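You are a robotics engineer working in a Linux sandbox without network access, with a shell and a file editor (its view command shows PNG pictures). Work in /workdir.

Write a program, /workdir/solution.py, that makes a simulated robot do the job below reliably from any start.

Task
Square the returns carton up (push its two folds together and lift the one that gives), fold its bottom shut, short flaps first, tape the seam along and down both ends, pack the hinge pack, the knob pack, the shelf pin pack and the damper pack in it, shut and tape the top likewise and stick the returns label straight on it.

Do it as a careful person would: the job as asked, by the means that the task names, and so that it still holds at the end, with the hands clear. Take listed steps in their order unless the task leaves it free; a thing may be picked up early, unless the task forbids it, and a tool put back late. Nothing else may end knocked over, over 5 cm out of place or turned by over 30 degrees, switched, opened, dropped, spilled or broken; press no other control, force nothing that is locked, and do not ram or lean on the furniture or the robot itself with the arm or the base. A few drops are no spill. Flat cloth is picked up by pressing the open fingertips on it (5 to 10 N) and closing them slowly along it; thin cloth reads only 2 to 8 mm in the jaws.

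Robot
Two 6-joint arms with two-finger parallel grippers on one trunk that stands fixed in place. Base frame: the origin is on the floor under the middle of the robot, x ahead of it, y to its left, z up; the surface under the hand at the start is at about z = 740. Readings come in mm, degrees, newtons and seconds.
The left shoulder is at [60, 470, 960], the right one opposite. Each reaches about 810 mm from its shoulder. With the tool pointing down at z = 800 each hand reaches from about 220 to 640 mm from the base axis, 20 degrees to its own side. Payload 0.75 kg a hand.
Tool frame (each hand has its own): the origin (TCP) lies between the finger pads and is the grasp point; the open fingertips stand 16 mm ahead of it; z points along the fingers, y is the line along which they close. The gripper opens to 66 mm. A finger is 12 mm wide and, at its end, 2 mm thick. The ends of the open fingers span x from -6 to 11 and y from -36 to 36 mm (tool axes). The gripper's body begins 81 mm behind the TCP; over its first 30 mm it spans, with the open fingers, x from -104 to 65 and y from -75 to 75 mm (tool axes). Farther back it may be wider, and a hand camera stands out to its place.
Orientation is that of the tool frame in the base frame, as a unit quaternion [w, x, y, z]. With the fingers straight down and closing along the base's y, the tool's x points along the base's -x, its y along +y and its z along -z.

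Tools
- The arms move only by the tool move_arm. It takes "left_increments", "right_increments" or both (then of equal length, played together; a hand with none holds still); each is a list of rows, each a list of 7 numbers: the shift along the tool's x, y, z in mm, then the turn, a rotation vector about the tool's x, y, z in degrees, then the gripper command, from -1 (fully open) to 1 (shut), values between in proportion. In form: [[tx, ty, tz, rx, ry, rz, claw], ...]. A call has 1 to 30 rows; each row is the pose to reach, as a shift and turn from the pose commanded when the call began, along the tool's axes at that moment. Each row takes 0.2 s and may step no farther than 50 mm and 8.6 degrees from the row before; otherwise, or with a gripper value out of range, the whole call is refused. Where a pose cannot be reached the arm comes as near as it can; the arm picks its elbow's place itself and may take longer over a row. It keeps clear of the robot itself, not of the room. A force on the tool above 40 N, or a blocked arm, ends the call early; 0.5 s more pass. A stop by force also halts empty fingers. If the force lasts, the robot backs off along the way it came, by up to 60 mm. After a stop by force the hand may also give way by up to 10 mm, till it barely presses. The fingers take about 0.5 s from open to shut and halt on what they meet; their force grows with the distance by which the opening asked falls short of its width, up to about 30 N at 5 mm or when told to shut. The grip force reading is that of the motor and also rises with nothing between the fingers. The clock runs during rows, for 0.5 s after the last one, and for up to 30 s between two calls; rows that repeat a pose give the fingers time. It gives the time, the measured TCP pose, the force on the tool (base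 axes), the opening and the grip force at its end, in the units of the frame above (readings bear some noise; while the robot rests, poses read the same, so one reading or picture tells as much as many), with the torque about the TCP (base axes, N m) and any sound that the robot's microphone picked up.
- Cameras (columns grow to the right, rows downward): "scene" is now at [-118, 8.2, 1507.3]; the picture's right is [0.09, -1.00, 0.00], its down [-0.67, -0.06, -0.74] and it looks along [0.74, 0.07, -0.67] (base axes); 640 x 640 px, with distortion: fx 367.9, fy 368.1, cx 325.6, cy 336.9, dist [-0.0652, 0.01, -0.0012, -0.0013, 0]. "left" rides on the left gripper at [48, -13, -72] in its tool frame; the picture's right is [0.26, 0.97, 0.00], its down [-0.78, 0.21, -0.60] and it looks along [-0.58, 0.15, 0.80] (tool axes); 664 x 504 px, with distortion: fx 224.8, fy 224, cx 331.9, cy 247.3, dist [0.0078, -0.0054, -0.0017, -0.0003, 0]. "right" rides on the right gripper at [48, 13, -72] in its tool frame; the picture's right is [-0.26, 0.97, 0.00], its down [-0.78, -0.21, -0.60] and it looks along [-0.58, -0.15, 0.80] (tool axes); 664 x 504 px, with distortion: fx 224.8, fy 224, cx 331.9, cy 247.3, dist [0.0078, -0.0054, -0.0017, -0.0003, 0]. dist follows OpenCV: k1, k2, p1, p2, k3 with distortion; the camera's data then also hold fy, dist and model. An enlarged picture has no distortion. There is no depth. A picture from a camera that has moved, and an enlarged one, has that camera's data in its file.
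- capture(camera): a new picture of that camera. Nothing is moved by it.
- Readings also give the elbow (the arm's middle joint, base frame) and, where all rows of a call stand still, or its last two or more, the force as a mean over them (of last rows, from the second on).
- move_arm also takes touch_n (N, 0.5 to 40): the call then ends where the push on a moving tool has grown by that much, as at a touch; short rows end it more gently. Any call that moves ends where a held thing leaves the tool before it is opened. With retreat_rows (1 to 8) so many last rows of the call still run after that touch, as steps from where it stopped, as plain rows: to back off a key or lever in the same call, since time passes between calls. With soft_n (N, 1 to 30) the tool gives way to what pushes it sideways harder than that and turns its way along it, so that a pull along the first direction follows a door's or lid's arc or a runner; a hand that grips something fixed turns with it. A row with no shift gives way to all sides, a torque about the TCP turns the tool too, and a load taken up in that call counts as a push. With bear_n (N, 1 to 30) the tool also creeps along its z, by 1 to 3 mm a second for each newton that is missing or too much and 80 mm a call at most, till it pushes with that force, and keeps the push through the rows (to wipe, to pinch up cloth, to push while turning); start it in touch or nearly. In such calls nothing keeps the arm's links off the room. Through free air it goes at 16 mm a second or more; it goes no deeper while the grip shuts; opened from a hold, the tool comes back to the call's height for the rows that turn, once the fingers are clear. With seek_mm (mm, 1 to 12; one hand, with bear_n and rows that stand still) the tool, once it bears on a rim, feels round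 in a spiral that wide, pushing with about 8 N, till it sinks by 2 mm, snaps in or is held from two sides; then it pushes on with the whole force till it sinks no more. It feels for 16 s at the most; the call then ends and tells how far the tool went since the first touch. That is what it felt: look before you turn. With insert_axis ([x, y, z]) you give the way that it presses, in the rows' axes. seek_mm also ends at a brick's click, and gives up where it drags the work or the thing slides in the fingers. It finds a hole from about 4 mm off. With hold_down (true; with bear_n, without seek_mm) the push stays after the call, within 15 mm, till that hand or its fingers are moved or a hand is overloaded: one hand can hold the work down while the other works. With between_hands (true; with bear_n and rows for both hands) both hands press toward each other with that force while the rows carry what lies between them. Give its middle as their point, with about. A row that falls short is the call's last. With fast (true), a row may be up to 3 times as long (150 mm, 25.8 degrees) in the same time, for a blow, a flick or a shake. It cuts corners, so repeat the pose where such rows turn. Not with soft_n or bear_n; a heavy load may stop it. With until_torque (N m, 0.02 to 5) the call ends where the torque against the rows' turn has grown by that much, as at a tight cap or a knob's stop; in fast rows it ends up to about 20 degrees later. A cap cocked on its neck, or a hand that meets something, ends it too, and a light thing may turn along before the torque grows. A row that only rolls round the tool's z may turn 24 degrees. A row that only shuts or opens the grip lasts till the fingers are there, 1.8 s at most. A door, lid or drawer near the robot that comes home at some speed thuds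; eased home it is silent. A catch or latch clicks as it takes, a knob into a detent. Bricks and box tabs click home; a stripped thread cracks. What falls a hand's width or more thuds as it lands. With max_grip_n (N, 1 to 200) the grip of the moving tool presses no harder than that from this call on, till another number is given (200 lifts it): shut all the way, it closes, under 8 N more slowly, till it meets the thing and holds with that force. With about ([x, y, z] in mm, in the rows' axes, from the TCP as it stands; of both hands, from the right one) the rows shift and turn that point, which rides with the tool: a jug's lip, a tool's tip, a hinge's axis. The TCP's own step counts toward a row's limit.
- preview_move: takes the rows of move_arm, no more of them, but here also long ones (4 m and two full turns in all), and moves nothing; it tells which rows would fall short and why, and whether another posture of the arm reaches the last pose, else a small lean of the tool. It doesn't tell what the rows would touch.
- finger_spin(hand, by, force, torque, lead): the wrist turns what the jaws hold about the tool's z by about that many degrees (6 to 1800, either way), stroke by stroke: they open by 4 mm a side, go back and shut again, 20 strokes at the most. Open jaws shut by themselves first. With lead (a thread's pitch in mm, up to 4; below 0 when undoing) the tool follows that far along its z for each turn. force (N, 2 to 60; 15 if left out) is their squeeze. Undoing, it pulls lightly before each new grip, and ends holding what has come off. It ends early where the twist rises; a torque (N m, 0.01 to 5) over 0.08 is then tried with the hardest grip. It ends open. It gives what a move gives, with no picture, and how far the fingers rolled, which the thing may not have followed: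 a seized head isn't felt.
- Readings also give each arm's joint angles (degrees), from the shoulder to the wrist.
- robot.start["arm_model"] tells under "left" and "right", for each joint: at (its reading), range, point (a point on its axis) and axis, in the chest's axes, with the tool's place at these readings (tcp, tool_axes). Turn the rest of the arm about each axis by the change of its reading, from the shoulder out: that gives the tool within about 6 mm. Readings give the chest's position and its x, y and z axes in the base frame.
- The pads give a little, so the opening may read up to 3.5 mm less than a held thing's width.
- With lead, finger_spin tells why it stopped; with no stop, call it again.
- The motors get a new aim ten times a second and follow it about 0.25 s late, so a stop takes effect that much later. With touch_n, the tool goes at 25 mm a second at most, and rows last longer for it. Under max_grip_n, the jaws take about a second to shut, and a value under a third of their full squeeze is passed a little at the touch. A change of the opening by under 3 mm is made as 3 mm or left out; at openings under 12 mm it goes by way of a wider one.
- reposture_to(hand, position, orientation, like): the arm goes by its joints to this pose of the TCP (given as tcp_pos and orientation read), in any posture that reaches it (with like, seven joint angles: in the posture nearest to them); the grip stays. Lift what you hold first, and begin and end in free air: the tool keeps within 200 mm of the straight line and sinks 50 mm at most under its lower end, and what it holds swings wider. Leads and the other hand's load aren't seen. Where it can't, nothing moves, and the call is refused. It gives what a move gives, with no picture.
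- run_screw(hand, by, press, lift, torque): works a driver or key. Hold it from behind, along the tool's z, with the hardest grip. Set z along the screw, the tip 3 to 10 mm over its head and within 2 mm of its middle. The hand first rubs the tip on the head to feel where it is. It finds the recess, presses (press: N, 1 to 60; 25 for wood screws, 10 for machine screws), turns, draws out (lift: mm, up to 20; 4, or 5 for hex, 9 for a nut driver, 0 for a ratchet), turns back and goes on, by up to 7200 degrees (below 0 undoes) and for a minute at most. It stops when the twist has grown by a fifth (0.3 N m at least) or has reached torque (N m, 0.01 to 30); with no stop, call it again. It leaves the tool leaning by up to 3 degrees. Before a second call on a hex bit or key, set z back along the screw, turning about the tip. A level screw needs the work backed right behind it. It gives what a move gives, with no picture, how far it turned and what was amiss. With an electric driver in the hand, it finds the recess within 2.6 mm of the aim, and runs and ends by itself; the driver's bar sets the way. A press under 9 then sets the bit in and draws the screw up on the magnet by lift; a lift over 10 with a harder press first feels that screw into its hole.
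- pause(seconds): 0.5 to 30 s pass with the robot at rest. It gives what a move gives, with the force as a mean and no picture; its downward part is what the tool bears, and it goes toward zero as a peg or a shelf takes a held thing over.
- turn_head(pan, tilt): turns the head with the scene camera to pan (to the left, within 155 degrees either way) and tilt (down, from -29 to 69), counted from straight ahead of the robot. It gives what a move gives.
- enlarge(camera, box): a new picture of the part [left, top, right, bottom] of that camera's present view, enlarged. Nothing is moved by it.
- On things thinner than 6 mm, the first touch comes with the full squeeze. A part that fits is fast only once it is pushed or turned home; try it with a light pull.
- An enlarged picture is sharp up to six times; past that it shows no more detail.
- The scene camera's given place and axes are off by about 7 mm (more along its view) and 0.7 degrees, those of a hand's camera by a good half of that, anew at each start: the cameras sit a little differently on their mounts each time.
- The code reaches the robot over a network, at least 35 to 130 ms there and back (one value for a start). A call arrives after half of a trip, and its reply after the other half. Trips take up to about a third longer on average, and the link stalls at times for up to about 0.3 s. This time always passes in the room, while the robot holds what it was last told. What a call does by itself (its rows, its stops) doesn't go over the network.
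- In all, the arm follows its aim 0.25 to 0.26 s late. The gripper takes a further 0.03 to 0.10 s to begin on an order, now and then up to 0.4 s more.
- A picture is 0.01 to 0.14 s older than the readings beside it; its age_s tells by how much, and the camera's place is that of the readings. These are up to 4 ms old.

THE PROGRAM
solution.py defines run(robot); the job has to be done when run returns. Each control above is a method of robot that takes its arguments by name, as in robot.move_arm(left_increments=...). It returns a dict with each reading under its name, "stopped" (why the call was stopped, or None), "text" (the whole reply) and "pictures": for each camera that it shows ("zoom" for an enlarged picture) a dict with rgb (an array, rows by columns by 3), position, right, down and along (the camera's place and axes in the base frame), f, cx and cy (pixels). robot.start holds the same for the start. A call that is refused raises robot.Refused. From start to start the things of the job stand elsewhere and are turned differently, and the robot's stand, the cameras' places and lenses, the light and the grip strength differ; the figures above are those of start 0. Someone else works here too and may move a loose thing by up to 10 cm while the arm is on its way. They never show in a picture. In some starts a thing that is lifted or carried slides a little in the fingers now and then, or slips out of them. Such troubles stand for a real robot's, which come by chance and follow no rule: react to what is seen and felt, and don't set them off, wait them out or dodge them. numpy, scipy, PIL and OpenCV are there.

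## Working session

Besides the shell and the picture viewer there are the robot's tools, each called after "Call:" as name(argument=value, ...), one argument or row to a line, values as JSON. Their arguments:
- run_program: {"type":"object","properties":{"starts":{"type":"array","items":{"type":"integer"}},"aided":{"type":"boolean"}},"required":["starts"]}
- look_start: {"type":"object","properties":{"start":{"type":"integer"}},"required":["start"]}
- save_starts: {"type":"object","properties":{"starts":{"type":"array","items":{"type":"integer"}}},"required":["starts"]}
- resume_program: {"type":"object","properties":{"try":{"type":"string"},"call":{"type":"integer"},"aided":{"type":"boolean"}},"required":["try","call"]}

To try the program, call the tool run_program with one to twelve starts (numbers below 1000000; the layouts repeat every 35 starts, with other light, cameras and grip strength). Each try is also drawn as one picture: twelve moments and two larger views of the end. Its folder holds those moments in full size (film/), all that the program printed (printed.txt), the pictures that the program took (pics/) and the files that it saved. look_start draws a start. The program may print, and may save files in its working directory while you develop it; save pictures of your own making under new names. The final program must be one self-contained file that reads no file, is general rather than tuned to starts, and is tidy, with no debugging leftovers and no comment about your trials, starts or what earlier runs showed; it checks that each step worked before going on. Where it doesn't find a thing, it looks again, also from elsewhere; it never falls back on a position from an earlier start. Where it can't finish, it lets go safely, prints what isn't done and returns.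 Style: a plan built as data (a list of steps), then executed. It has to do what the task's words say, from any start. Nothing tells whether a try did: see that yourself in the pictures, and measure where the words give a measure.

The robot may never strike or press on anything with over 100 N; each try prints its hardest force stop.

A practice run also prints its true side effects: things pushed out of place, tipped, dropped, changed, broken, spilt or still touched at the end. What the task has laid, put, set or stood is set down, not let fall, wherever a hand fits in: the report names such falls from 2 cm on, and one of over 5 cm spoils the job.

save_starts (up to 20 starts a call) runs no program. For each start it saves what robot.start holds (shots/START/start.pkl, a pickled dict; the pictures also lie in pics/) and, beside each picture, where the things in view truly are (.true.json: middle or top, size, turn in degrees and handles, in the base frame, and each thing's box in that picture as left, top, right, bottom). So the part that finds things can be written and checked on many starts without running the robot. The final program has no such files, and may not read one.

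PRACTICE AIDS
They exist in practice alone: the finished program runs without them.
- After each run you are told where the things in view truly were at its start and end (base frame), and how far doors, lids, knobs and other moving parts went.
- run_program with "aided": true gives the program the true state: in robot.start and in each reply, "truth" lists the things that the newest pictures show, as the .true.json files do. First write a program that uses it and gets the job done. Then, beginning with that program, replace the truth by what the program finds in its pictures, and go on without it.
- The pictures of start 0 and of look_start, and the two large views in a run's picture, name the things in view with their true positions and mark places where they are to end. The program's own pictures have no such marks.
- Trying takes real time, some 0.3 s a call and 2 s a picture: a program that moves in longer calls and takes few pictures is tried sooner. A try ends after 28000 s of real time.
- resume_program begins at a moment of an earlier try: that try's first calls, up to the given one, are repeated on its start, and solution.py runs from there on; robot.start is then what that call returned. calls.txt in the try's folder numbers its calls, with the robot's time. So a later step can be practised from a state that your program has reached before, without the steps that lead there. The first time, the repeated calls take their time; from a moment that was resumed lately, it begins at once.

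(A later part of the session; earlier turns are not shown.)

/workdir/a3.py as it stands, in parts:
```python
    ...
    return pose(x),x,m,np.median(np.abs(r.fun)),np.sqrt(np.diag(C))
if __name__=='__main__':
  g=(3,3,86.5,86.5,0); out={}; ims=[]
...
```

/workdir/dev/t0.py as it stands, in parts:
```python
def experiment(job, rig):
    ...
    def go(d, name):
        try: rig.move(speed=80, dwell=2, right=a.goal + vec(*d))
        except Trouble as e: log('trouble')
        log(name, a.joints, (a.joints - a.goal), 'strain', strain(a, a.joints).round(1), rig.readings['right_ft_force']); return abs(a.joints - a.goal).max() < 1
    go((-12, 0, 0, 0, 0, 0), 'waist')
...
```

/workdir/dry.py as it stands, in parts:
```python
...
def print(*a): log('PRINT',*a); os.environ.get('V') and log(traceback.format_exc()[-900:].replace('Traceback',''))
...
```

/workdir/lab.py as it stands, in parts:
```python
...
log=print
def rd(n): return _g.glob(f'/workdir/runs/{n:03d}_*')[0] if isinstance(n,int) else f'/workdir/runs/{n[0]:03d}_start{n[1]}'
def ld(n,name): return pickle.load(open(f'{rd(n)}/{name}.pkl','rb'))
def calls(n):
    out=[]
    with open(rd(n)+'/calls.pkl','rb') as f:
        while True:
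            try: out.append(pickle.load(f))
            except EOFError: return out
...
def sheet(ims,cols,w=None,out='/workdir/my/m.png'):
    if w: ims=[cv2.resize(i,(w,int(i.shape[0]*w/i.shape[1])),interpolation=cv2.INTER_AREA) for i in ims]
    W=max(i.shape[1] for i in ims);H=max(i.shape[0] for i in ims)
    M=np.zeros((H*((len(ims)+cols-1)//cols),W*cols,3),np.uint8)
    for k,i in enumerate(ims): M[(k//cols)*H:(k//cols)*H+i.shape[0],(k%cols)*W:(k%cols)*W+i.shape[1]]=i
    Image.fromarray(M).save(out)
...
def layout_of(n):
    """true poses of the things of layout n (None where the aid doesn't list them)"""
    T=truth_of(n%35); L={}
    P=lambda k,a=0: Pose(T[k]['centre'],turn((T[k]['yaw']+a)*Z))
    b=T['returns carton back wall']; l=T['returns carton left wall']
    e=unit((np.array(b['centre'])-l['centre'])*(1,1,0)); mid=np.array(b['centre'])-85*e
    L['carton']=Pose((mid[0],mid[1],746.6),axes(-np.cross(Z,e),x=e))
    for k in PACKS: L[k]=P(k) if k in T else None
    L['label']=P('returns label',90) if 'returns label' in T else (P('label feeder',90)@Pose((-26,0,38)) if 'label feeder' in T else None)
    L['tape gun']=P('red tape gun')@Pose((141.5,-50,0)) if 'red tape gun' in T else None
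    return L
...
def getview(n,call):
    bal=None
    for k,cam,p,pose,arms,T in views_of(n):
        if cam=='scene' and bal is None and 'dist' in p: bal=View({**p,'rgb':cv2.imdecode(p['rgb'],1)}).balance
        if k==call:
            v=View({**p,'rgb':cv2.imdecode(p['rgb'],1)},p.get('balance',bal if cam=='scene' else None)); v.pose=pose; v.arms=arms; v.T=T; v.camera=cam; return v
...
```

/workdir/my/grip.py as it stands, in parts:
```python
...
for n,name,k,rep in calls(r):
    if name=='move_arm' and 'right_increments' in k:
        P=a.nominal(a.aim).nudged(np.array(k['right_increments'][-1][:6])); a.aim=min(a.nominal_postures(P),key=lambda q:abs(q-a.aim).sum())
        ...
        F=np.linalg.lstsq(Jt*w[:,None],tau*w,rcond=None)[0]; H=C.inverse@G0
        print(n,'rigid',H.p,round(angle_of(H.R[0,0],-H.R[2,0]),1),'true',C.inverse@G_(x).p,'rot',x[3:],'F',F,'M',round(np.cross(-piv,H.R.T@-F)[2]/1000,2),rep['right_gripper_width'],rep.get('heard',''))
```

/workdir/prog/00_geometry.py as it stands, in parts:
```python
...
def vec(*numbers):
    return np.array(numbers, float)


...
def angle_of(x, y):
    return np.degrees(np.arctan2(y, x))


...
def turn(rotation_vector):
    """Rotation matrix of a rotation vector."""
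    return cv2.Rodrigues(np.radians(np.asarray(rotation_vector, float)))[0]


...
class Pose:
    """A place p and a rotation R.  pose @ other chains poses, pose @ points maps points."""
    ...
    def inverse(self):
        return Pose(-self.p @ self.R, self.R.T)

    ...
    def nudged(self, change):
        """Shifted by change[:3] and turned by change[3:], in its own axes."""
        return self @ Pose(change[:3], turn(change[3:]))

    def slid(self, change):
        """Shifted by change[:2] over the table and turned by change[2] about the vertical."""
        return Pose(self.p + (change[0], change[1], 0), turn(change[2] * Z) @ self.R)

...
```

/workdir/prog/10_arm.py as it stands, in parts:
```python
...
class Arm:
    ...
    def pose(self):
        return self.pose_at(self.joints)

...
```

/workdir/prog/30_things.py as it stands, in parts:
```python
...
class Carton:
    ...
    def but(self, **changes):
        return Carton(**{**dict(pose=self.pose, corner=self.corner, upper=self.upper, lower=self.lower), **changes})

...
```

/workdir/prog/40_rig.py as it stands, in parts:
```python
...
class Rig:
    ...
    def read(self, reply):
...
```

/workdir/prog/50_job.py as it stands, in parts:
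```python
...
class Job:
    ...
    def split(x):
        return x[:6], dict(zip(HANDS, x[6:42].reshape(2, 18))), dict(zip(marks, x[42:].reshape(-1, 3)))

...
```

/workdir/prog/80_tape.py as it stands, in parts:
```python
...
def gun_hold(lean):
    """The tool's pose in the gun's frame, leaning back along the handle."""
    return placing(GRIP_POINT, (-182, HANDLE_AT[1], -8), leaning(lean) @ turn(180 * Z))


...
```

```bash
cd /workdir; L(){ cut -c1-150 runs/058_start$1/log.txt; }; L 0 | sed -n '/^-10/,$p' | grep -v 'damper\|knob\|shelf\|hinge'; for s in 4 9; do echo == $s; L $s | sed -n '/^-22/,$p' | head -12; done; for s in 12 5; do echo == $s; L $s | sed -n '/^-10/,$p' | head -4; done
```

```text
-10 tape the bottom #159 t362
  #160 tape gun (611,-542,11) err(-10.7,8.6,0.9)?
  #163 tape gun (615,-546,10) err(-7.3,4.9,0.2)
  #171 hold [-4.3  0.1 -2.6] [-0.2  2.9  0.3] w 21.8 err [-8.2  3.8 -3.9] [-6.7  3.4 -2.6]
  #172 carton (396,-139,-34) c87 [51,89,52,89] err(-7.2,-0.2,0.2) c88 [52,89,52,89]
#179 move_arm: heard: rip
#180 move_arm: heard: rip
#183 move_arm: heard: rip
#184 move_arm: heard: rip, rip
#188 move_arm: heard: rip, rip
#189 move_arm: heard: rip, rip
#191 move_arm: heard: rip
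#192 move_arm: heard: rip
#195 move_arm: heard: snap
  #205 carton (397,-135,-34) c87 [90,90,91,90] err(-6.8,0.1,0.6) c88 [90,90,90,90]
-11 slide it to where it can be turned over #208 t491
  #209 carton (397,-135,-34) c87 [90,90,92,90] err(-6.9,0.1,0.6) c88 [90,90,90,90]
  #219 carton (353,-111,-88) c89 [91,90,91,90] err(-5.9,0.2,-0.7) c88 [90,90,90,90]
-12 turn it upright #219 t512
  #220 carton (354,-113,-88) c87 [91,90,92,90] err(-5.3,-1.6,-0.2) c88 [90,90,90,90]
  #233 carton (388,-35,-89) c91 [0,3,3,1] err(-6.0,-1.3,0.6) c92 [0,0,0,0]
  #234 carton (388,-33,-90) c93 [0,0,2,1] err(-6.4,0.0,-0.2) c92 [0,0,0,0]
  #246 carton (388,-33,-90) c93 [0,0,3,1] err(-6.4,0.0,-0.1) c92 [1,0,1,0]
  #258 carton (388,-33,-90) c93 [0,0,3,1] err(-6.4,0.1,-0.1) c92 [1,0,1,0]
  #269 carton (388,-33,-90) c93 [0,0,3,1] err(-6.4,0.1,-0.1) c92 [1,0,1,0]
-17 fold the short flaps of the top in #280 t648
  #281 carton (388,-34,-90) c93 [0,0,3,1] err(-6.4,-0.0,-0.2) c92 [1,0,1,0]
  #290 carton (388,-32,-92) c93 [1,67,2,66] err(-6.7,-0.6,-0.4) c92 [0,32,0,33]
  #295 carton (388,-31,-92) c93 [3,54,2,53] err(-6.9,-0.1,-0.4) c92 [0,51,0,52]
-18 fold the far long flap of the top over them #295 t685
  #312 carton (388,-31,-91) c92 [0,86,41,86] err(-6.6,0.4,0.4) c92 [0,84,40,89]
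-19 fold the near long flap of the top over them #312 t740
  #324 carton (389,-33,-92) c92 [41,86,41,86] err(-5.6,-1.4,-0.2) c92 [42,89,40,89]
-20 press the top shut #324 t771
  #336 carton (389,-31,-91) c93 [52,89,52,89] err(-6.2,0.8,0.4) c92 [52,89,52,89]
-21 turn the top's seam toward the tape gun #336 t807
  #337 carton (387,-32,-92) c93 [57,89,52,89] err(-7.9,-1.0,-0.5) c92 [52,89,52,89]
  #346 carton (395,-141,-35) c92 [54,89,54,89] err(-8.4,-0.2,-0.2) c92 [52,89,52,89]
-22 tape the top #346 t826
  #347 tape gun (619,-541,11) err(-10.5,9.9,1.2)?
  #350 tape gun (622,-544,11) err(-7.1,6.5,0.6)
  #358 hold [-1.7  0.1 -0.9] [-0.2  3.4  0.2] w 21.8 err [-8.   4.8 -3.3] [-6.8  2.9 -3. ]
  #359 carton (393,-140,-35) c92 [52,89,51,89] err(-10.5,0.8,-0.0) c92 [52,0,52,89]
#366 move_arm: heard: rip, snap, rip
#367 move_arm: heard: snap, rip
#370 move_arm: heard: rip
#371 move_arm: heard: rip, rip
#375 move_arm: heard: rip, rip
#376 move_arm: heard: rip, rip
#378 move_arm: heard: rip
#379 move_arm: heard: rip, snap, rip
#380 move_arm: heard: rip
#382 move_arm: heard: snap
  #392 carton (394,-138,-33) c92 [90,90,90,90] err(-9.6,1.0,0.2) c92 [90,90,90,90]
-23 stick the label on #395 t954
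  #398 label (587,179,-0) err(-8.4,-1.1,-0.1)
  #399 carton (395,-138,-33) c91 [90,90,90,90] err(-9.4,1.3,0.4) c92 [90,90,0,0]
  #406 label None true None
PRINT stick the label on: the label is not in the fingers
PRINT stick the label on: the label is nowhere to be seen
PRINT stick the label on: the label is nowhere to be seen
GAVE UP
== 4
-22 tape the top #349 t830
  #350 tape gun (623,-595,11) err(-3.5,4.5,0.9)?
  #353 tape gun (627,-598,10) err(1.4,1.6,0.3)
  #361 hold [-3.4  1.6 -1.1] [ 0.5  3.7 -0.4] w 21.8 err [ 0.2  0.8 -2.8] [-0.1  0.8 -0.8]
  #362 carton (397,-139,-35) c92 [51,89,51,89] err(-2.8,-0.5,0.1) c92 [52,0,52,89]
#369 move_arm: heard: rip
#370 move_arm: heard: rip, snap, rip
#371 move_arm: heard: rip
#373 move_arm: heard: rip
#374 move_arm: heard: rip, rip
#378 move_arm: heard: rip, rip, rip, rip
#379 move_arm: heard: rip
== 9
-22 tape the top #356 t832
  #357 tape gun (578,-602,10) err(1.2,-0.9,-0.1)?
  #361 tape gun (578,-598,10) err(1.0,2.4,0.5)
  #369 hold [-4.6  0.2 -1.6] [-0.2  0.1 -0.1] w 22.0 err [ 1.   1.4 -0.4] [ 1.1  0.2 -1.4]
  #370 carton (397,-138,-35) c92 [51,89,52,89] err(0.3,-0.9,-0.0) c92 [52,0,52,89]
#377 move_arm: heard: rip
#378 move_arm: heard: snap, rip
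#381 move_arm: heard: rip
#386 move_arm: heard: snap, rip, rip, rip
#388 move_arm: heard: rip
#391 move_arm: heard: snap
  #401 carton (399,-140,-35) c92 [90,90,90,90] err(0.7,-0.5,0.0) c92 [90,90,90,90]
== 12
-10 tape the bottom #189 t437
  #190 tape gun (559,-643,10) err(-13.1,7.9,0.3)?
  #193 tape gun (412,-499,136) err(-159.8,151.7,-54.5)
PRINT tape the bottom: the tape gun has been moved
== 5
-10 tape the bottom #211 t478
  #212 tape gun (615,-732,11) err(-6.6,19.1,1.4)?
  #215 tape gun (463,-597,143) err(-158.7,153.8,-47.5)
PRINT tape the bottom: the tape gun has been moved
```

```bash
cd /workdir && for s in 0 4 9 23; do echo == $s; grep -A24 'hold' runs/058_start$s/log.txt | grep 'heard\|hold' | sed 's/ move_arm: heard: /:/; s/, /,/g; s/rip/r/g;s/.*hold.*/\n/' | tr '\n' ' ' | cut -c1-420; echo; done; python3 - <<'E'
exec(open('/workdir/lab.py').read())
ims=[]
for s in (0,4,9,23):
    L=open(rd((58,s))+'/log.txt').read().split('-22 tape')[1]
    import re
    n=int(re.findall(r'#(\d+) carton',L)[1]); v=getview((58,s),n); ims.append(v.rgb[170:560,130:620])
sheet(ims,2)
E
```

```text
== 0
  #179:r #180:r #183:r #184:r,r #188:r,r #189:r,r #191:r #192:r #195:snap   #366:r,snap,r #367:snap,r #370:r #371:r,r #375:r,r #376:r,r #378:r #379:r,snap,r #380:r #382:snap 

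== 4
  #184:r #187:r #188:r,r #192:r,r,r,r #194:r #195:r #198:snap   #369:r #370:r,snap,r #371:r #373:r #374:r,r #378:r,r,r,r #379:r #388:snap 

== 9
  #172:r #175:r #176:r,r #180:r,r,r #181:r #182:r #183:r #190:snap   #377:r #378:snap,r #381:r #386:snap,r,r,r #388:r #391:snap   #428:r #429:snap,r #432:r #437:snap 

== 23
  #217:r #220:r #221:r,r #225:r,r #226:r,r #227:r #228:r #229:r #231:snap   #400:r #401:snap,r #404:r #405:r,r #409:r,r #410:r,r #412:r #413:r,snap,r #415:snap 
```

View /workdir/my/m.png

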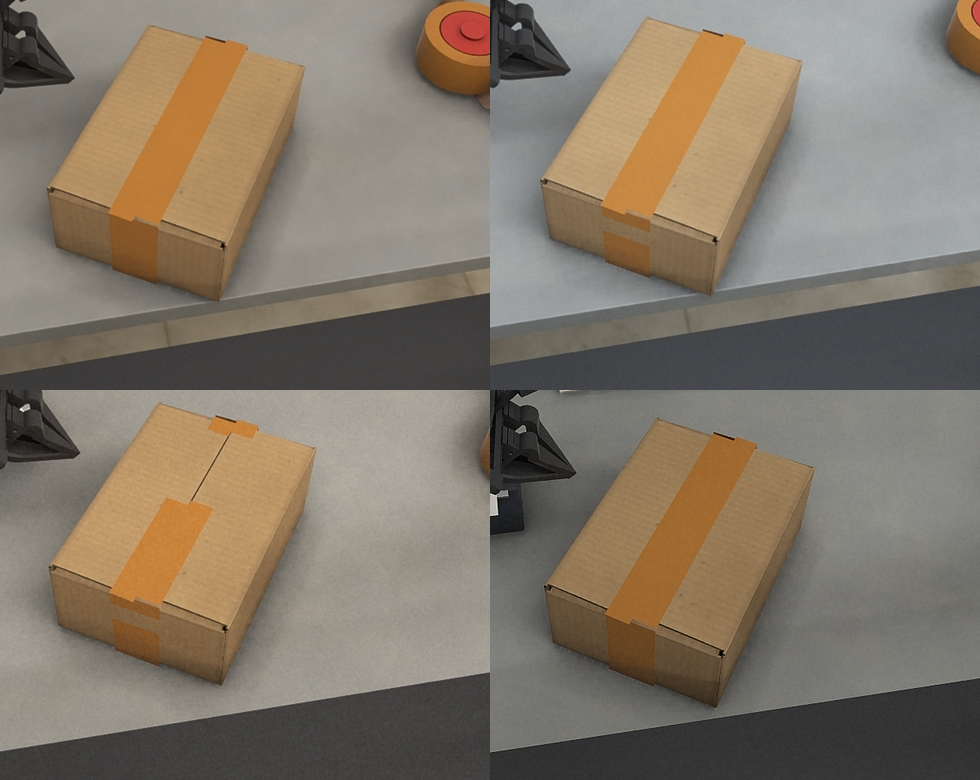

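```bash
cd /workdir && cat > /tmp/t6.py <<'E'
exec(open('/workdir/lab.py').read())
import re
def tape_trace(R,step):
    n,job=ld(R,f'mark_{step}'); L=open(rd(R)+'/log.txt').read().split(f'-{step} tape')[1]
    m=re.search(r'#(\d+) hold \[(.*?)\] \[(.*?)\]',L); hold=gun_hold(48).nudged(np.array((m[2]+' '+m[3]).split(),float))
    m=re.search(r'#(\d+) carton \((.*?)\)',L); x,y,yaw=map(float,m[2].split(',')); C=job.carton.but(pose=Pose((x,y,0),turn(yaw*Z))).pose; n0=int(m[1]); rig=job.rig
    for n,name,k,r in calls(R):
        if n0<n<n0+27 and 'right_increments' in k:
            rig.read(r); G=C.inverse@rig.right.pose@hold.inverse
            if abs(G.p[0])<150: print(n,G.p,f"t{-angle_of(G.R[0,0],G.R[2,0]):.0f}",np.round(np.array(r['right_ft_force'])@C.R).astype(int),r['right_gripper_width'],str(r.get('heard','')).replace('rip','r'))
if __name__=='__main__':
    for s in (9,4): print(s); tape_trace((58,s),22)
E
python3 /tmp/t6.py
```

```text
9
375 [149.1  -0.4  -7.6] t96 [ 0  0 -2] 22.0 
376 [141.5  -1.4  -5.6] t96 [ 8  7 -5] 22.0 
377 [111.9   1.3  -1. ] t101 [ 2 -4 -4] 24.3 r
378 [109.3   0.3  46.1] t101 [ 7  2 -8] 24.7 snap, r
379 [137.5  -0.4  42.6] t94 [ 8  7 -3] 22.0 
380 [111.8  -0.7  70.6] t88 [ 5  7 -4] 22.0 
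381 [113.5  -0.4  65.3] t88 [3 3 8] 22.0 r
382 [28.8 -2.1 65.8] t86 [3 5 6] 22.0 
386 [-109.7   -0.1   65.2] t67 [ 2 -3  5] 22.0 snap, r, r, r
387 [-141.6   -0.1   35.7] t37 [ 3 -4 -4] 22.0 
388 [-114.4    2.1   50.8] t30 [-3 -1 -2] 24.3 r
389 [-111.2   -3.1    6.8] t30 [-6 -1  0] 24.7 
390 [-107.8   -2.9    3.2] t38 [-7  6 -6] 24.7 
391 [-108.    -1.6    7.6] t42 [-7  5 -6] 24.7 snap
392 [-143.2   -1.1   -5.4] t50 [-3  6 -7] 23.2 
395 [-15.7 -68.  138. ] t120 [ 1  4 -3] 21.7 
4
367 [148.    0.6  -5.9] t96 [ 1  0 -1] 21.8 
368 [140.5  -2.   -5.3] t96 [ 8  7 -5] 21.8 
369 [119.9  -1.8  -2. ] t100 [ 3 -5 -5] 23.0 r
370 [120.2  -0.2  45.8] t100 [ 8  1 -9] 23.0 r, snap, r
371 [136.2  -1.   42.5] t94 [ 7  7 -4] 21.8 r
372 [113.9   1.1  74. ] t88 [ 5  6 -1] 21.8 
373 [116.6   2.1  73.2] t87 [ 5  4 12] 21.8 r
374 [31.2  1.1 73.7] t86 [3 4 9] 21.8 r, r
378 [-103.4    1.1   70.2] t66 [ 3 -3  7] 22.1 r, r, r, r
379 [-143.6    0.8   47.3] t35 [ 2 -5  3] 21.8 r
380 [-132.8    3.8   58.1] t30 [-9 -3  2] 22.4 
381 [-144.1   13.1   38.6] t27 [-19   0  14] 21.8 
382 [-146.2   11.4   40.6] t35 [-16   2  10] 22.1 
383 [-146.3   13.9   43. ] t40 [-18   1  14] 22.1 
384 [-146.1   16.3   44.9] t44 [-17   2  15] 22.1 
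385 [-144.9   18.6   47. ] t48 [-17   2  17] 21.8 
386 [-144.    21.2   49.4] t52 [-17   1  21] 21.8 
```

```bash
cd /workdir && cat > /tmp/t7.py <<'E'
exec(open('/workdir/lab.py').read())
import re
def tape_trace(R,step,k0=0):
    n,job=ld(R,f'mark_{step}'); L=open(rd(R)+'/log.txt').read().split(f'-{step} tape')[1]
    m=re.search(r'#(\d+) hold \[(.*?)\] \[(.*?)\]',L); hold=gun_hold(48).nudged(np.array((m[2]+' '+m[3]).split(),float))
    m=re.search(r'#(\d+) carton \((.*?)\).*?err\((.*?)\)',L); x,y,yaw=map(float,m[2].split(',')); C=job.carton.but(pose=Pose((x,y,0),turn(yaw*Z))).pose; n0=int(m[1]); rig=job.rig
    CT=C.slid(-np.array(m[3].split(','),float))
    for n,name,k,r in calls(R):
        if n0<n<n0+27 and 'right_increments' in k:
            rig.read(r); G=C.inverse@rig.right.pose@hold.inverse; g={t['name']:t for t in r.get('truth',[])}.get('red tape gun')
            if abs(G.p[0])<150: print(n,G.p.round(),f"t{-angle_of(G.R[0,0],G.R[2,0]):.0f}",r['right_gripper_width'],str(r.get('heard','')).replace('rip','r'),*(('dC',(CT.inverse@g['centre']-G@vec(-141.5,50,0)).round(),'dH',(CT.inverse@g['handles'][0]-G@vec(-235,32,0)).round()) if g else ()))
for s in (9,4,0): print(s); tape_trace((58,s),22)
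E
python3 /tmp/t7.py | head -60
```

```text
9
375 [149.  -0.  -8.] t96 22.0  dC [-3. -1.  1.] dH [-2. -3.  1.]
376 [141.  -1.  -6.] t96 22.0  dC [-2. -1.  1.] dH [-2. -2.  1.]
377 [112.   1.  -1.] t101 24.3 r dC [ 6. -1.  1.] dH [-7. -2. -0.]
378 [109.   0.  46.] t101 24.7 snap, r dC [ 7. -1.  1.] dH [-8. -1.  0.]
379 [138.  -0.  43.] t94 22.0  dC [-1. -3. -2.] dH [-3. -3. -3.]
380 [112.  -1.  71.] t88 22.0  dC [-1. -4. -2.] dH [-2. -3. -3.]
381 [113.  -0.  65.] t88 22.0 r dC [-2. -4. -2.] dH [-1. -2. -2.]
382 [29. -2. 66.] t86 22.0  dC [-2. -5. -3.] dH [-1. -2. -3.]
386 [-110.   -0.   65.] t67 22.0 snap, r, r, r dC [-1. -6. -2.] dH [-2. -1. -3.]
387 [-142.   -0.   36.] t37 22.0  dC [ 0. -7. -4.] dH [ 1. -2. -2.]
388 [-114.    2.   51.] t30 24.3 r dC [ -4. -12. -13.] dH [ 4. -1.  3.]
389 [-111.   -3.    7.] t30 24.7  dC [ -6. -15. -14.] dH [4. 1. 3.]
390 [-108.   -3.    3.] t38 24.7  dC [ -7. -14. -13.] dH [5. 1. 2.]
391 [-108.   -2.    8.] t42 24.7 snap dC [ -8. -15. -12.] dH [5. 2. 2.]
392 [-143.   -1.   -5.] t50 23.2  dC [ -5. -12. -10.] dH [ 4.  0. -1.]
395 [-16. -68. 138.] t120 21.7  dC [-7.  2. -3.] dH [-5.  2. -3.]
4
367 [148.   1.  -6.] t96 21.8  dC [-4.  2. -7.] dH [-4.  3. -7.]
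368 [140.  -2.  -5.] t96 21.8  dC [-4.  1. -7.] dH [-5.  4. -6.]
369 [120.  -2.  -2.] t100 23.0 r dC [ 1.  2. -6.] dH [-11.   3.  -7.]
370 [120.  -0.  46.] t100 23.0 r, snap, r dC [ 0.  2. -6.] dH [-11.   3.  -7.]
371 [136.  -1.  42.] t94 21.8 r dC [-3.  2. -8.] dH [ -7.   4. -10.]
372 [114.   1.  74.] t88 21.8  dC [-3.  2. -9.] dH [ -5.   4. -10.]
373 [117.   2.  73.] t87 21.8 r dC [-3.  2. -9.] dH [ -5.   4. -10.]
374 [31.  1. 74.] t86 21.8 r, r dC [-3.  2. -9.] dH [ -5.   4. -10.]
378 [-103.    1.   70.] t66 22.1 r, r, r, r dC [ 3.  2. -8.] dH [ -2.   4. -12.]
379 [-144.    1.   47.] t35 21.8 r dC [ 6.  1. -7.] dH [  5.   5. -10.]
380 [-133.    4.   58.] t30 22.4  dC [  5.   1. -10.] dH [ 7.  6. -5.]
381 [-144.   13.   39.] t27 21.8  dC [ 4. -2. -4.] dH [ 3.  8. -9.]
382 [-146.   11.   41.] t35 22.1  dC [ 4. -1. -4.] dH [  1.   7. -10.]
383 [-146.   14.   43.] t40 22.1  dC [ 4. -2. -5.] dH [  0.   8. -11.]
384 [-146.   16.   45.] t44 22.1  dC [ 3. -3. -5.] dH [ -1.   8. -10.]
385 [-145.   19.   47.] t48 21.8  dC [ 2. -2. -5.] dH [ -2.   9. -10.]
386 [-144.   21.   49.] t52 21.8  dC [ 1. -4. -6.] dH [-2. 10. -9.]
0
364 [149.   2.  -4.] t96 21.8  dC [-4. -1.  4.] dH [-3.  0.  3.]
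365 [143.  -1.  -4.] t95 21.8  dC [-5. -1.  3.] dH [-3. -0.  3.]
366 [122.  -3.  -1.] t100 23.5 r, snap, r dC [ 1. -1.  4.] dH [-10.  -1.   3.]
367 [121.  -2.  44.] t100 23.5 snap, r dC [ 1. -1.  4.] dH [-10.   0.   3.]
368 [138.  -0.  43.] t94 22.1  dC [-4. -2.  3.] dH [-6. -0.  2.]
369 [112.   1.  71.] t88 21.8  dC [-4. -2.  2.] dH [-6. -1.  1.]
370 [112.  -1.  62.] t88 21.8 r dC [-4. -2.  2.] dH [-5.  0.  2.]
371 [25. -4. 62.] t87 21.8 r, r dC [-6. -1.  2.] dH [-5.  1.  1.]
375 [-43.  -5.  63.] t77 21.8 r, r dC [-6. -2.  1.] dH [-6.  1.  1.]
376 [-113.   -5.   63.] t67 21.8 r, r dC [-6. -3.  1.] dH [-7. -0.  0.]
377 [-142.    0.   38.] t36 21.8  dC [-6. -4. -2.] dH [-6. -1. -2.]
378 [-119.    1.   53.] t30 22.8 r dC [-7. -5. -6.] dH [-3. -1.  3.]
379 [-119.   -2.    8.] t30 22.8 r, snap, r dC [-6. -4. -6.] dH [-2. -1.  4.]
380 [-116.   -4.    2.] t38 22.8 r dC [-7. -3. -6.] dH [-2. -1.  3.]
381 [-115.   -4.    2.] t43 22.8  dC [-8. -3. -6.] dH [-2. -1.  3.]
382 [-116.   -4.    2.] t47 22.8 snap dC [-8. -3. -5.] dH [-1. -0.  2.]
383 [-145.   -1.   -5.] t50 22.8  dC [-8. -4. -5.] dH [-2. -1.  3.]
```

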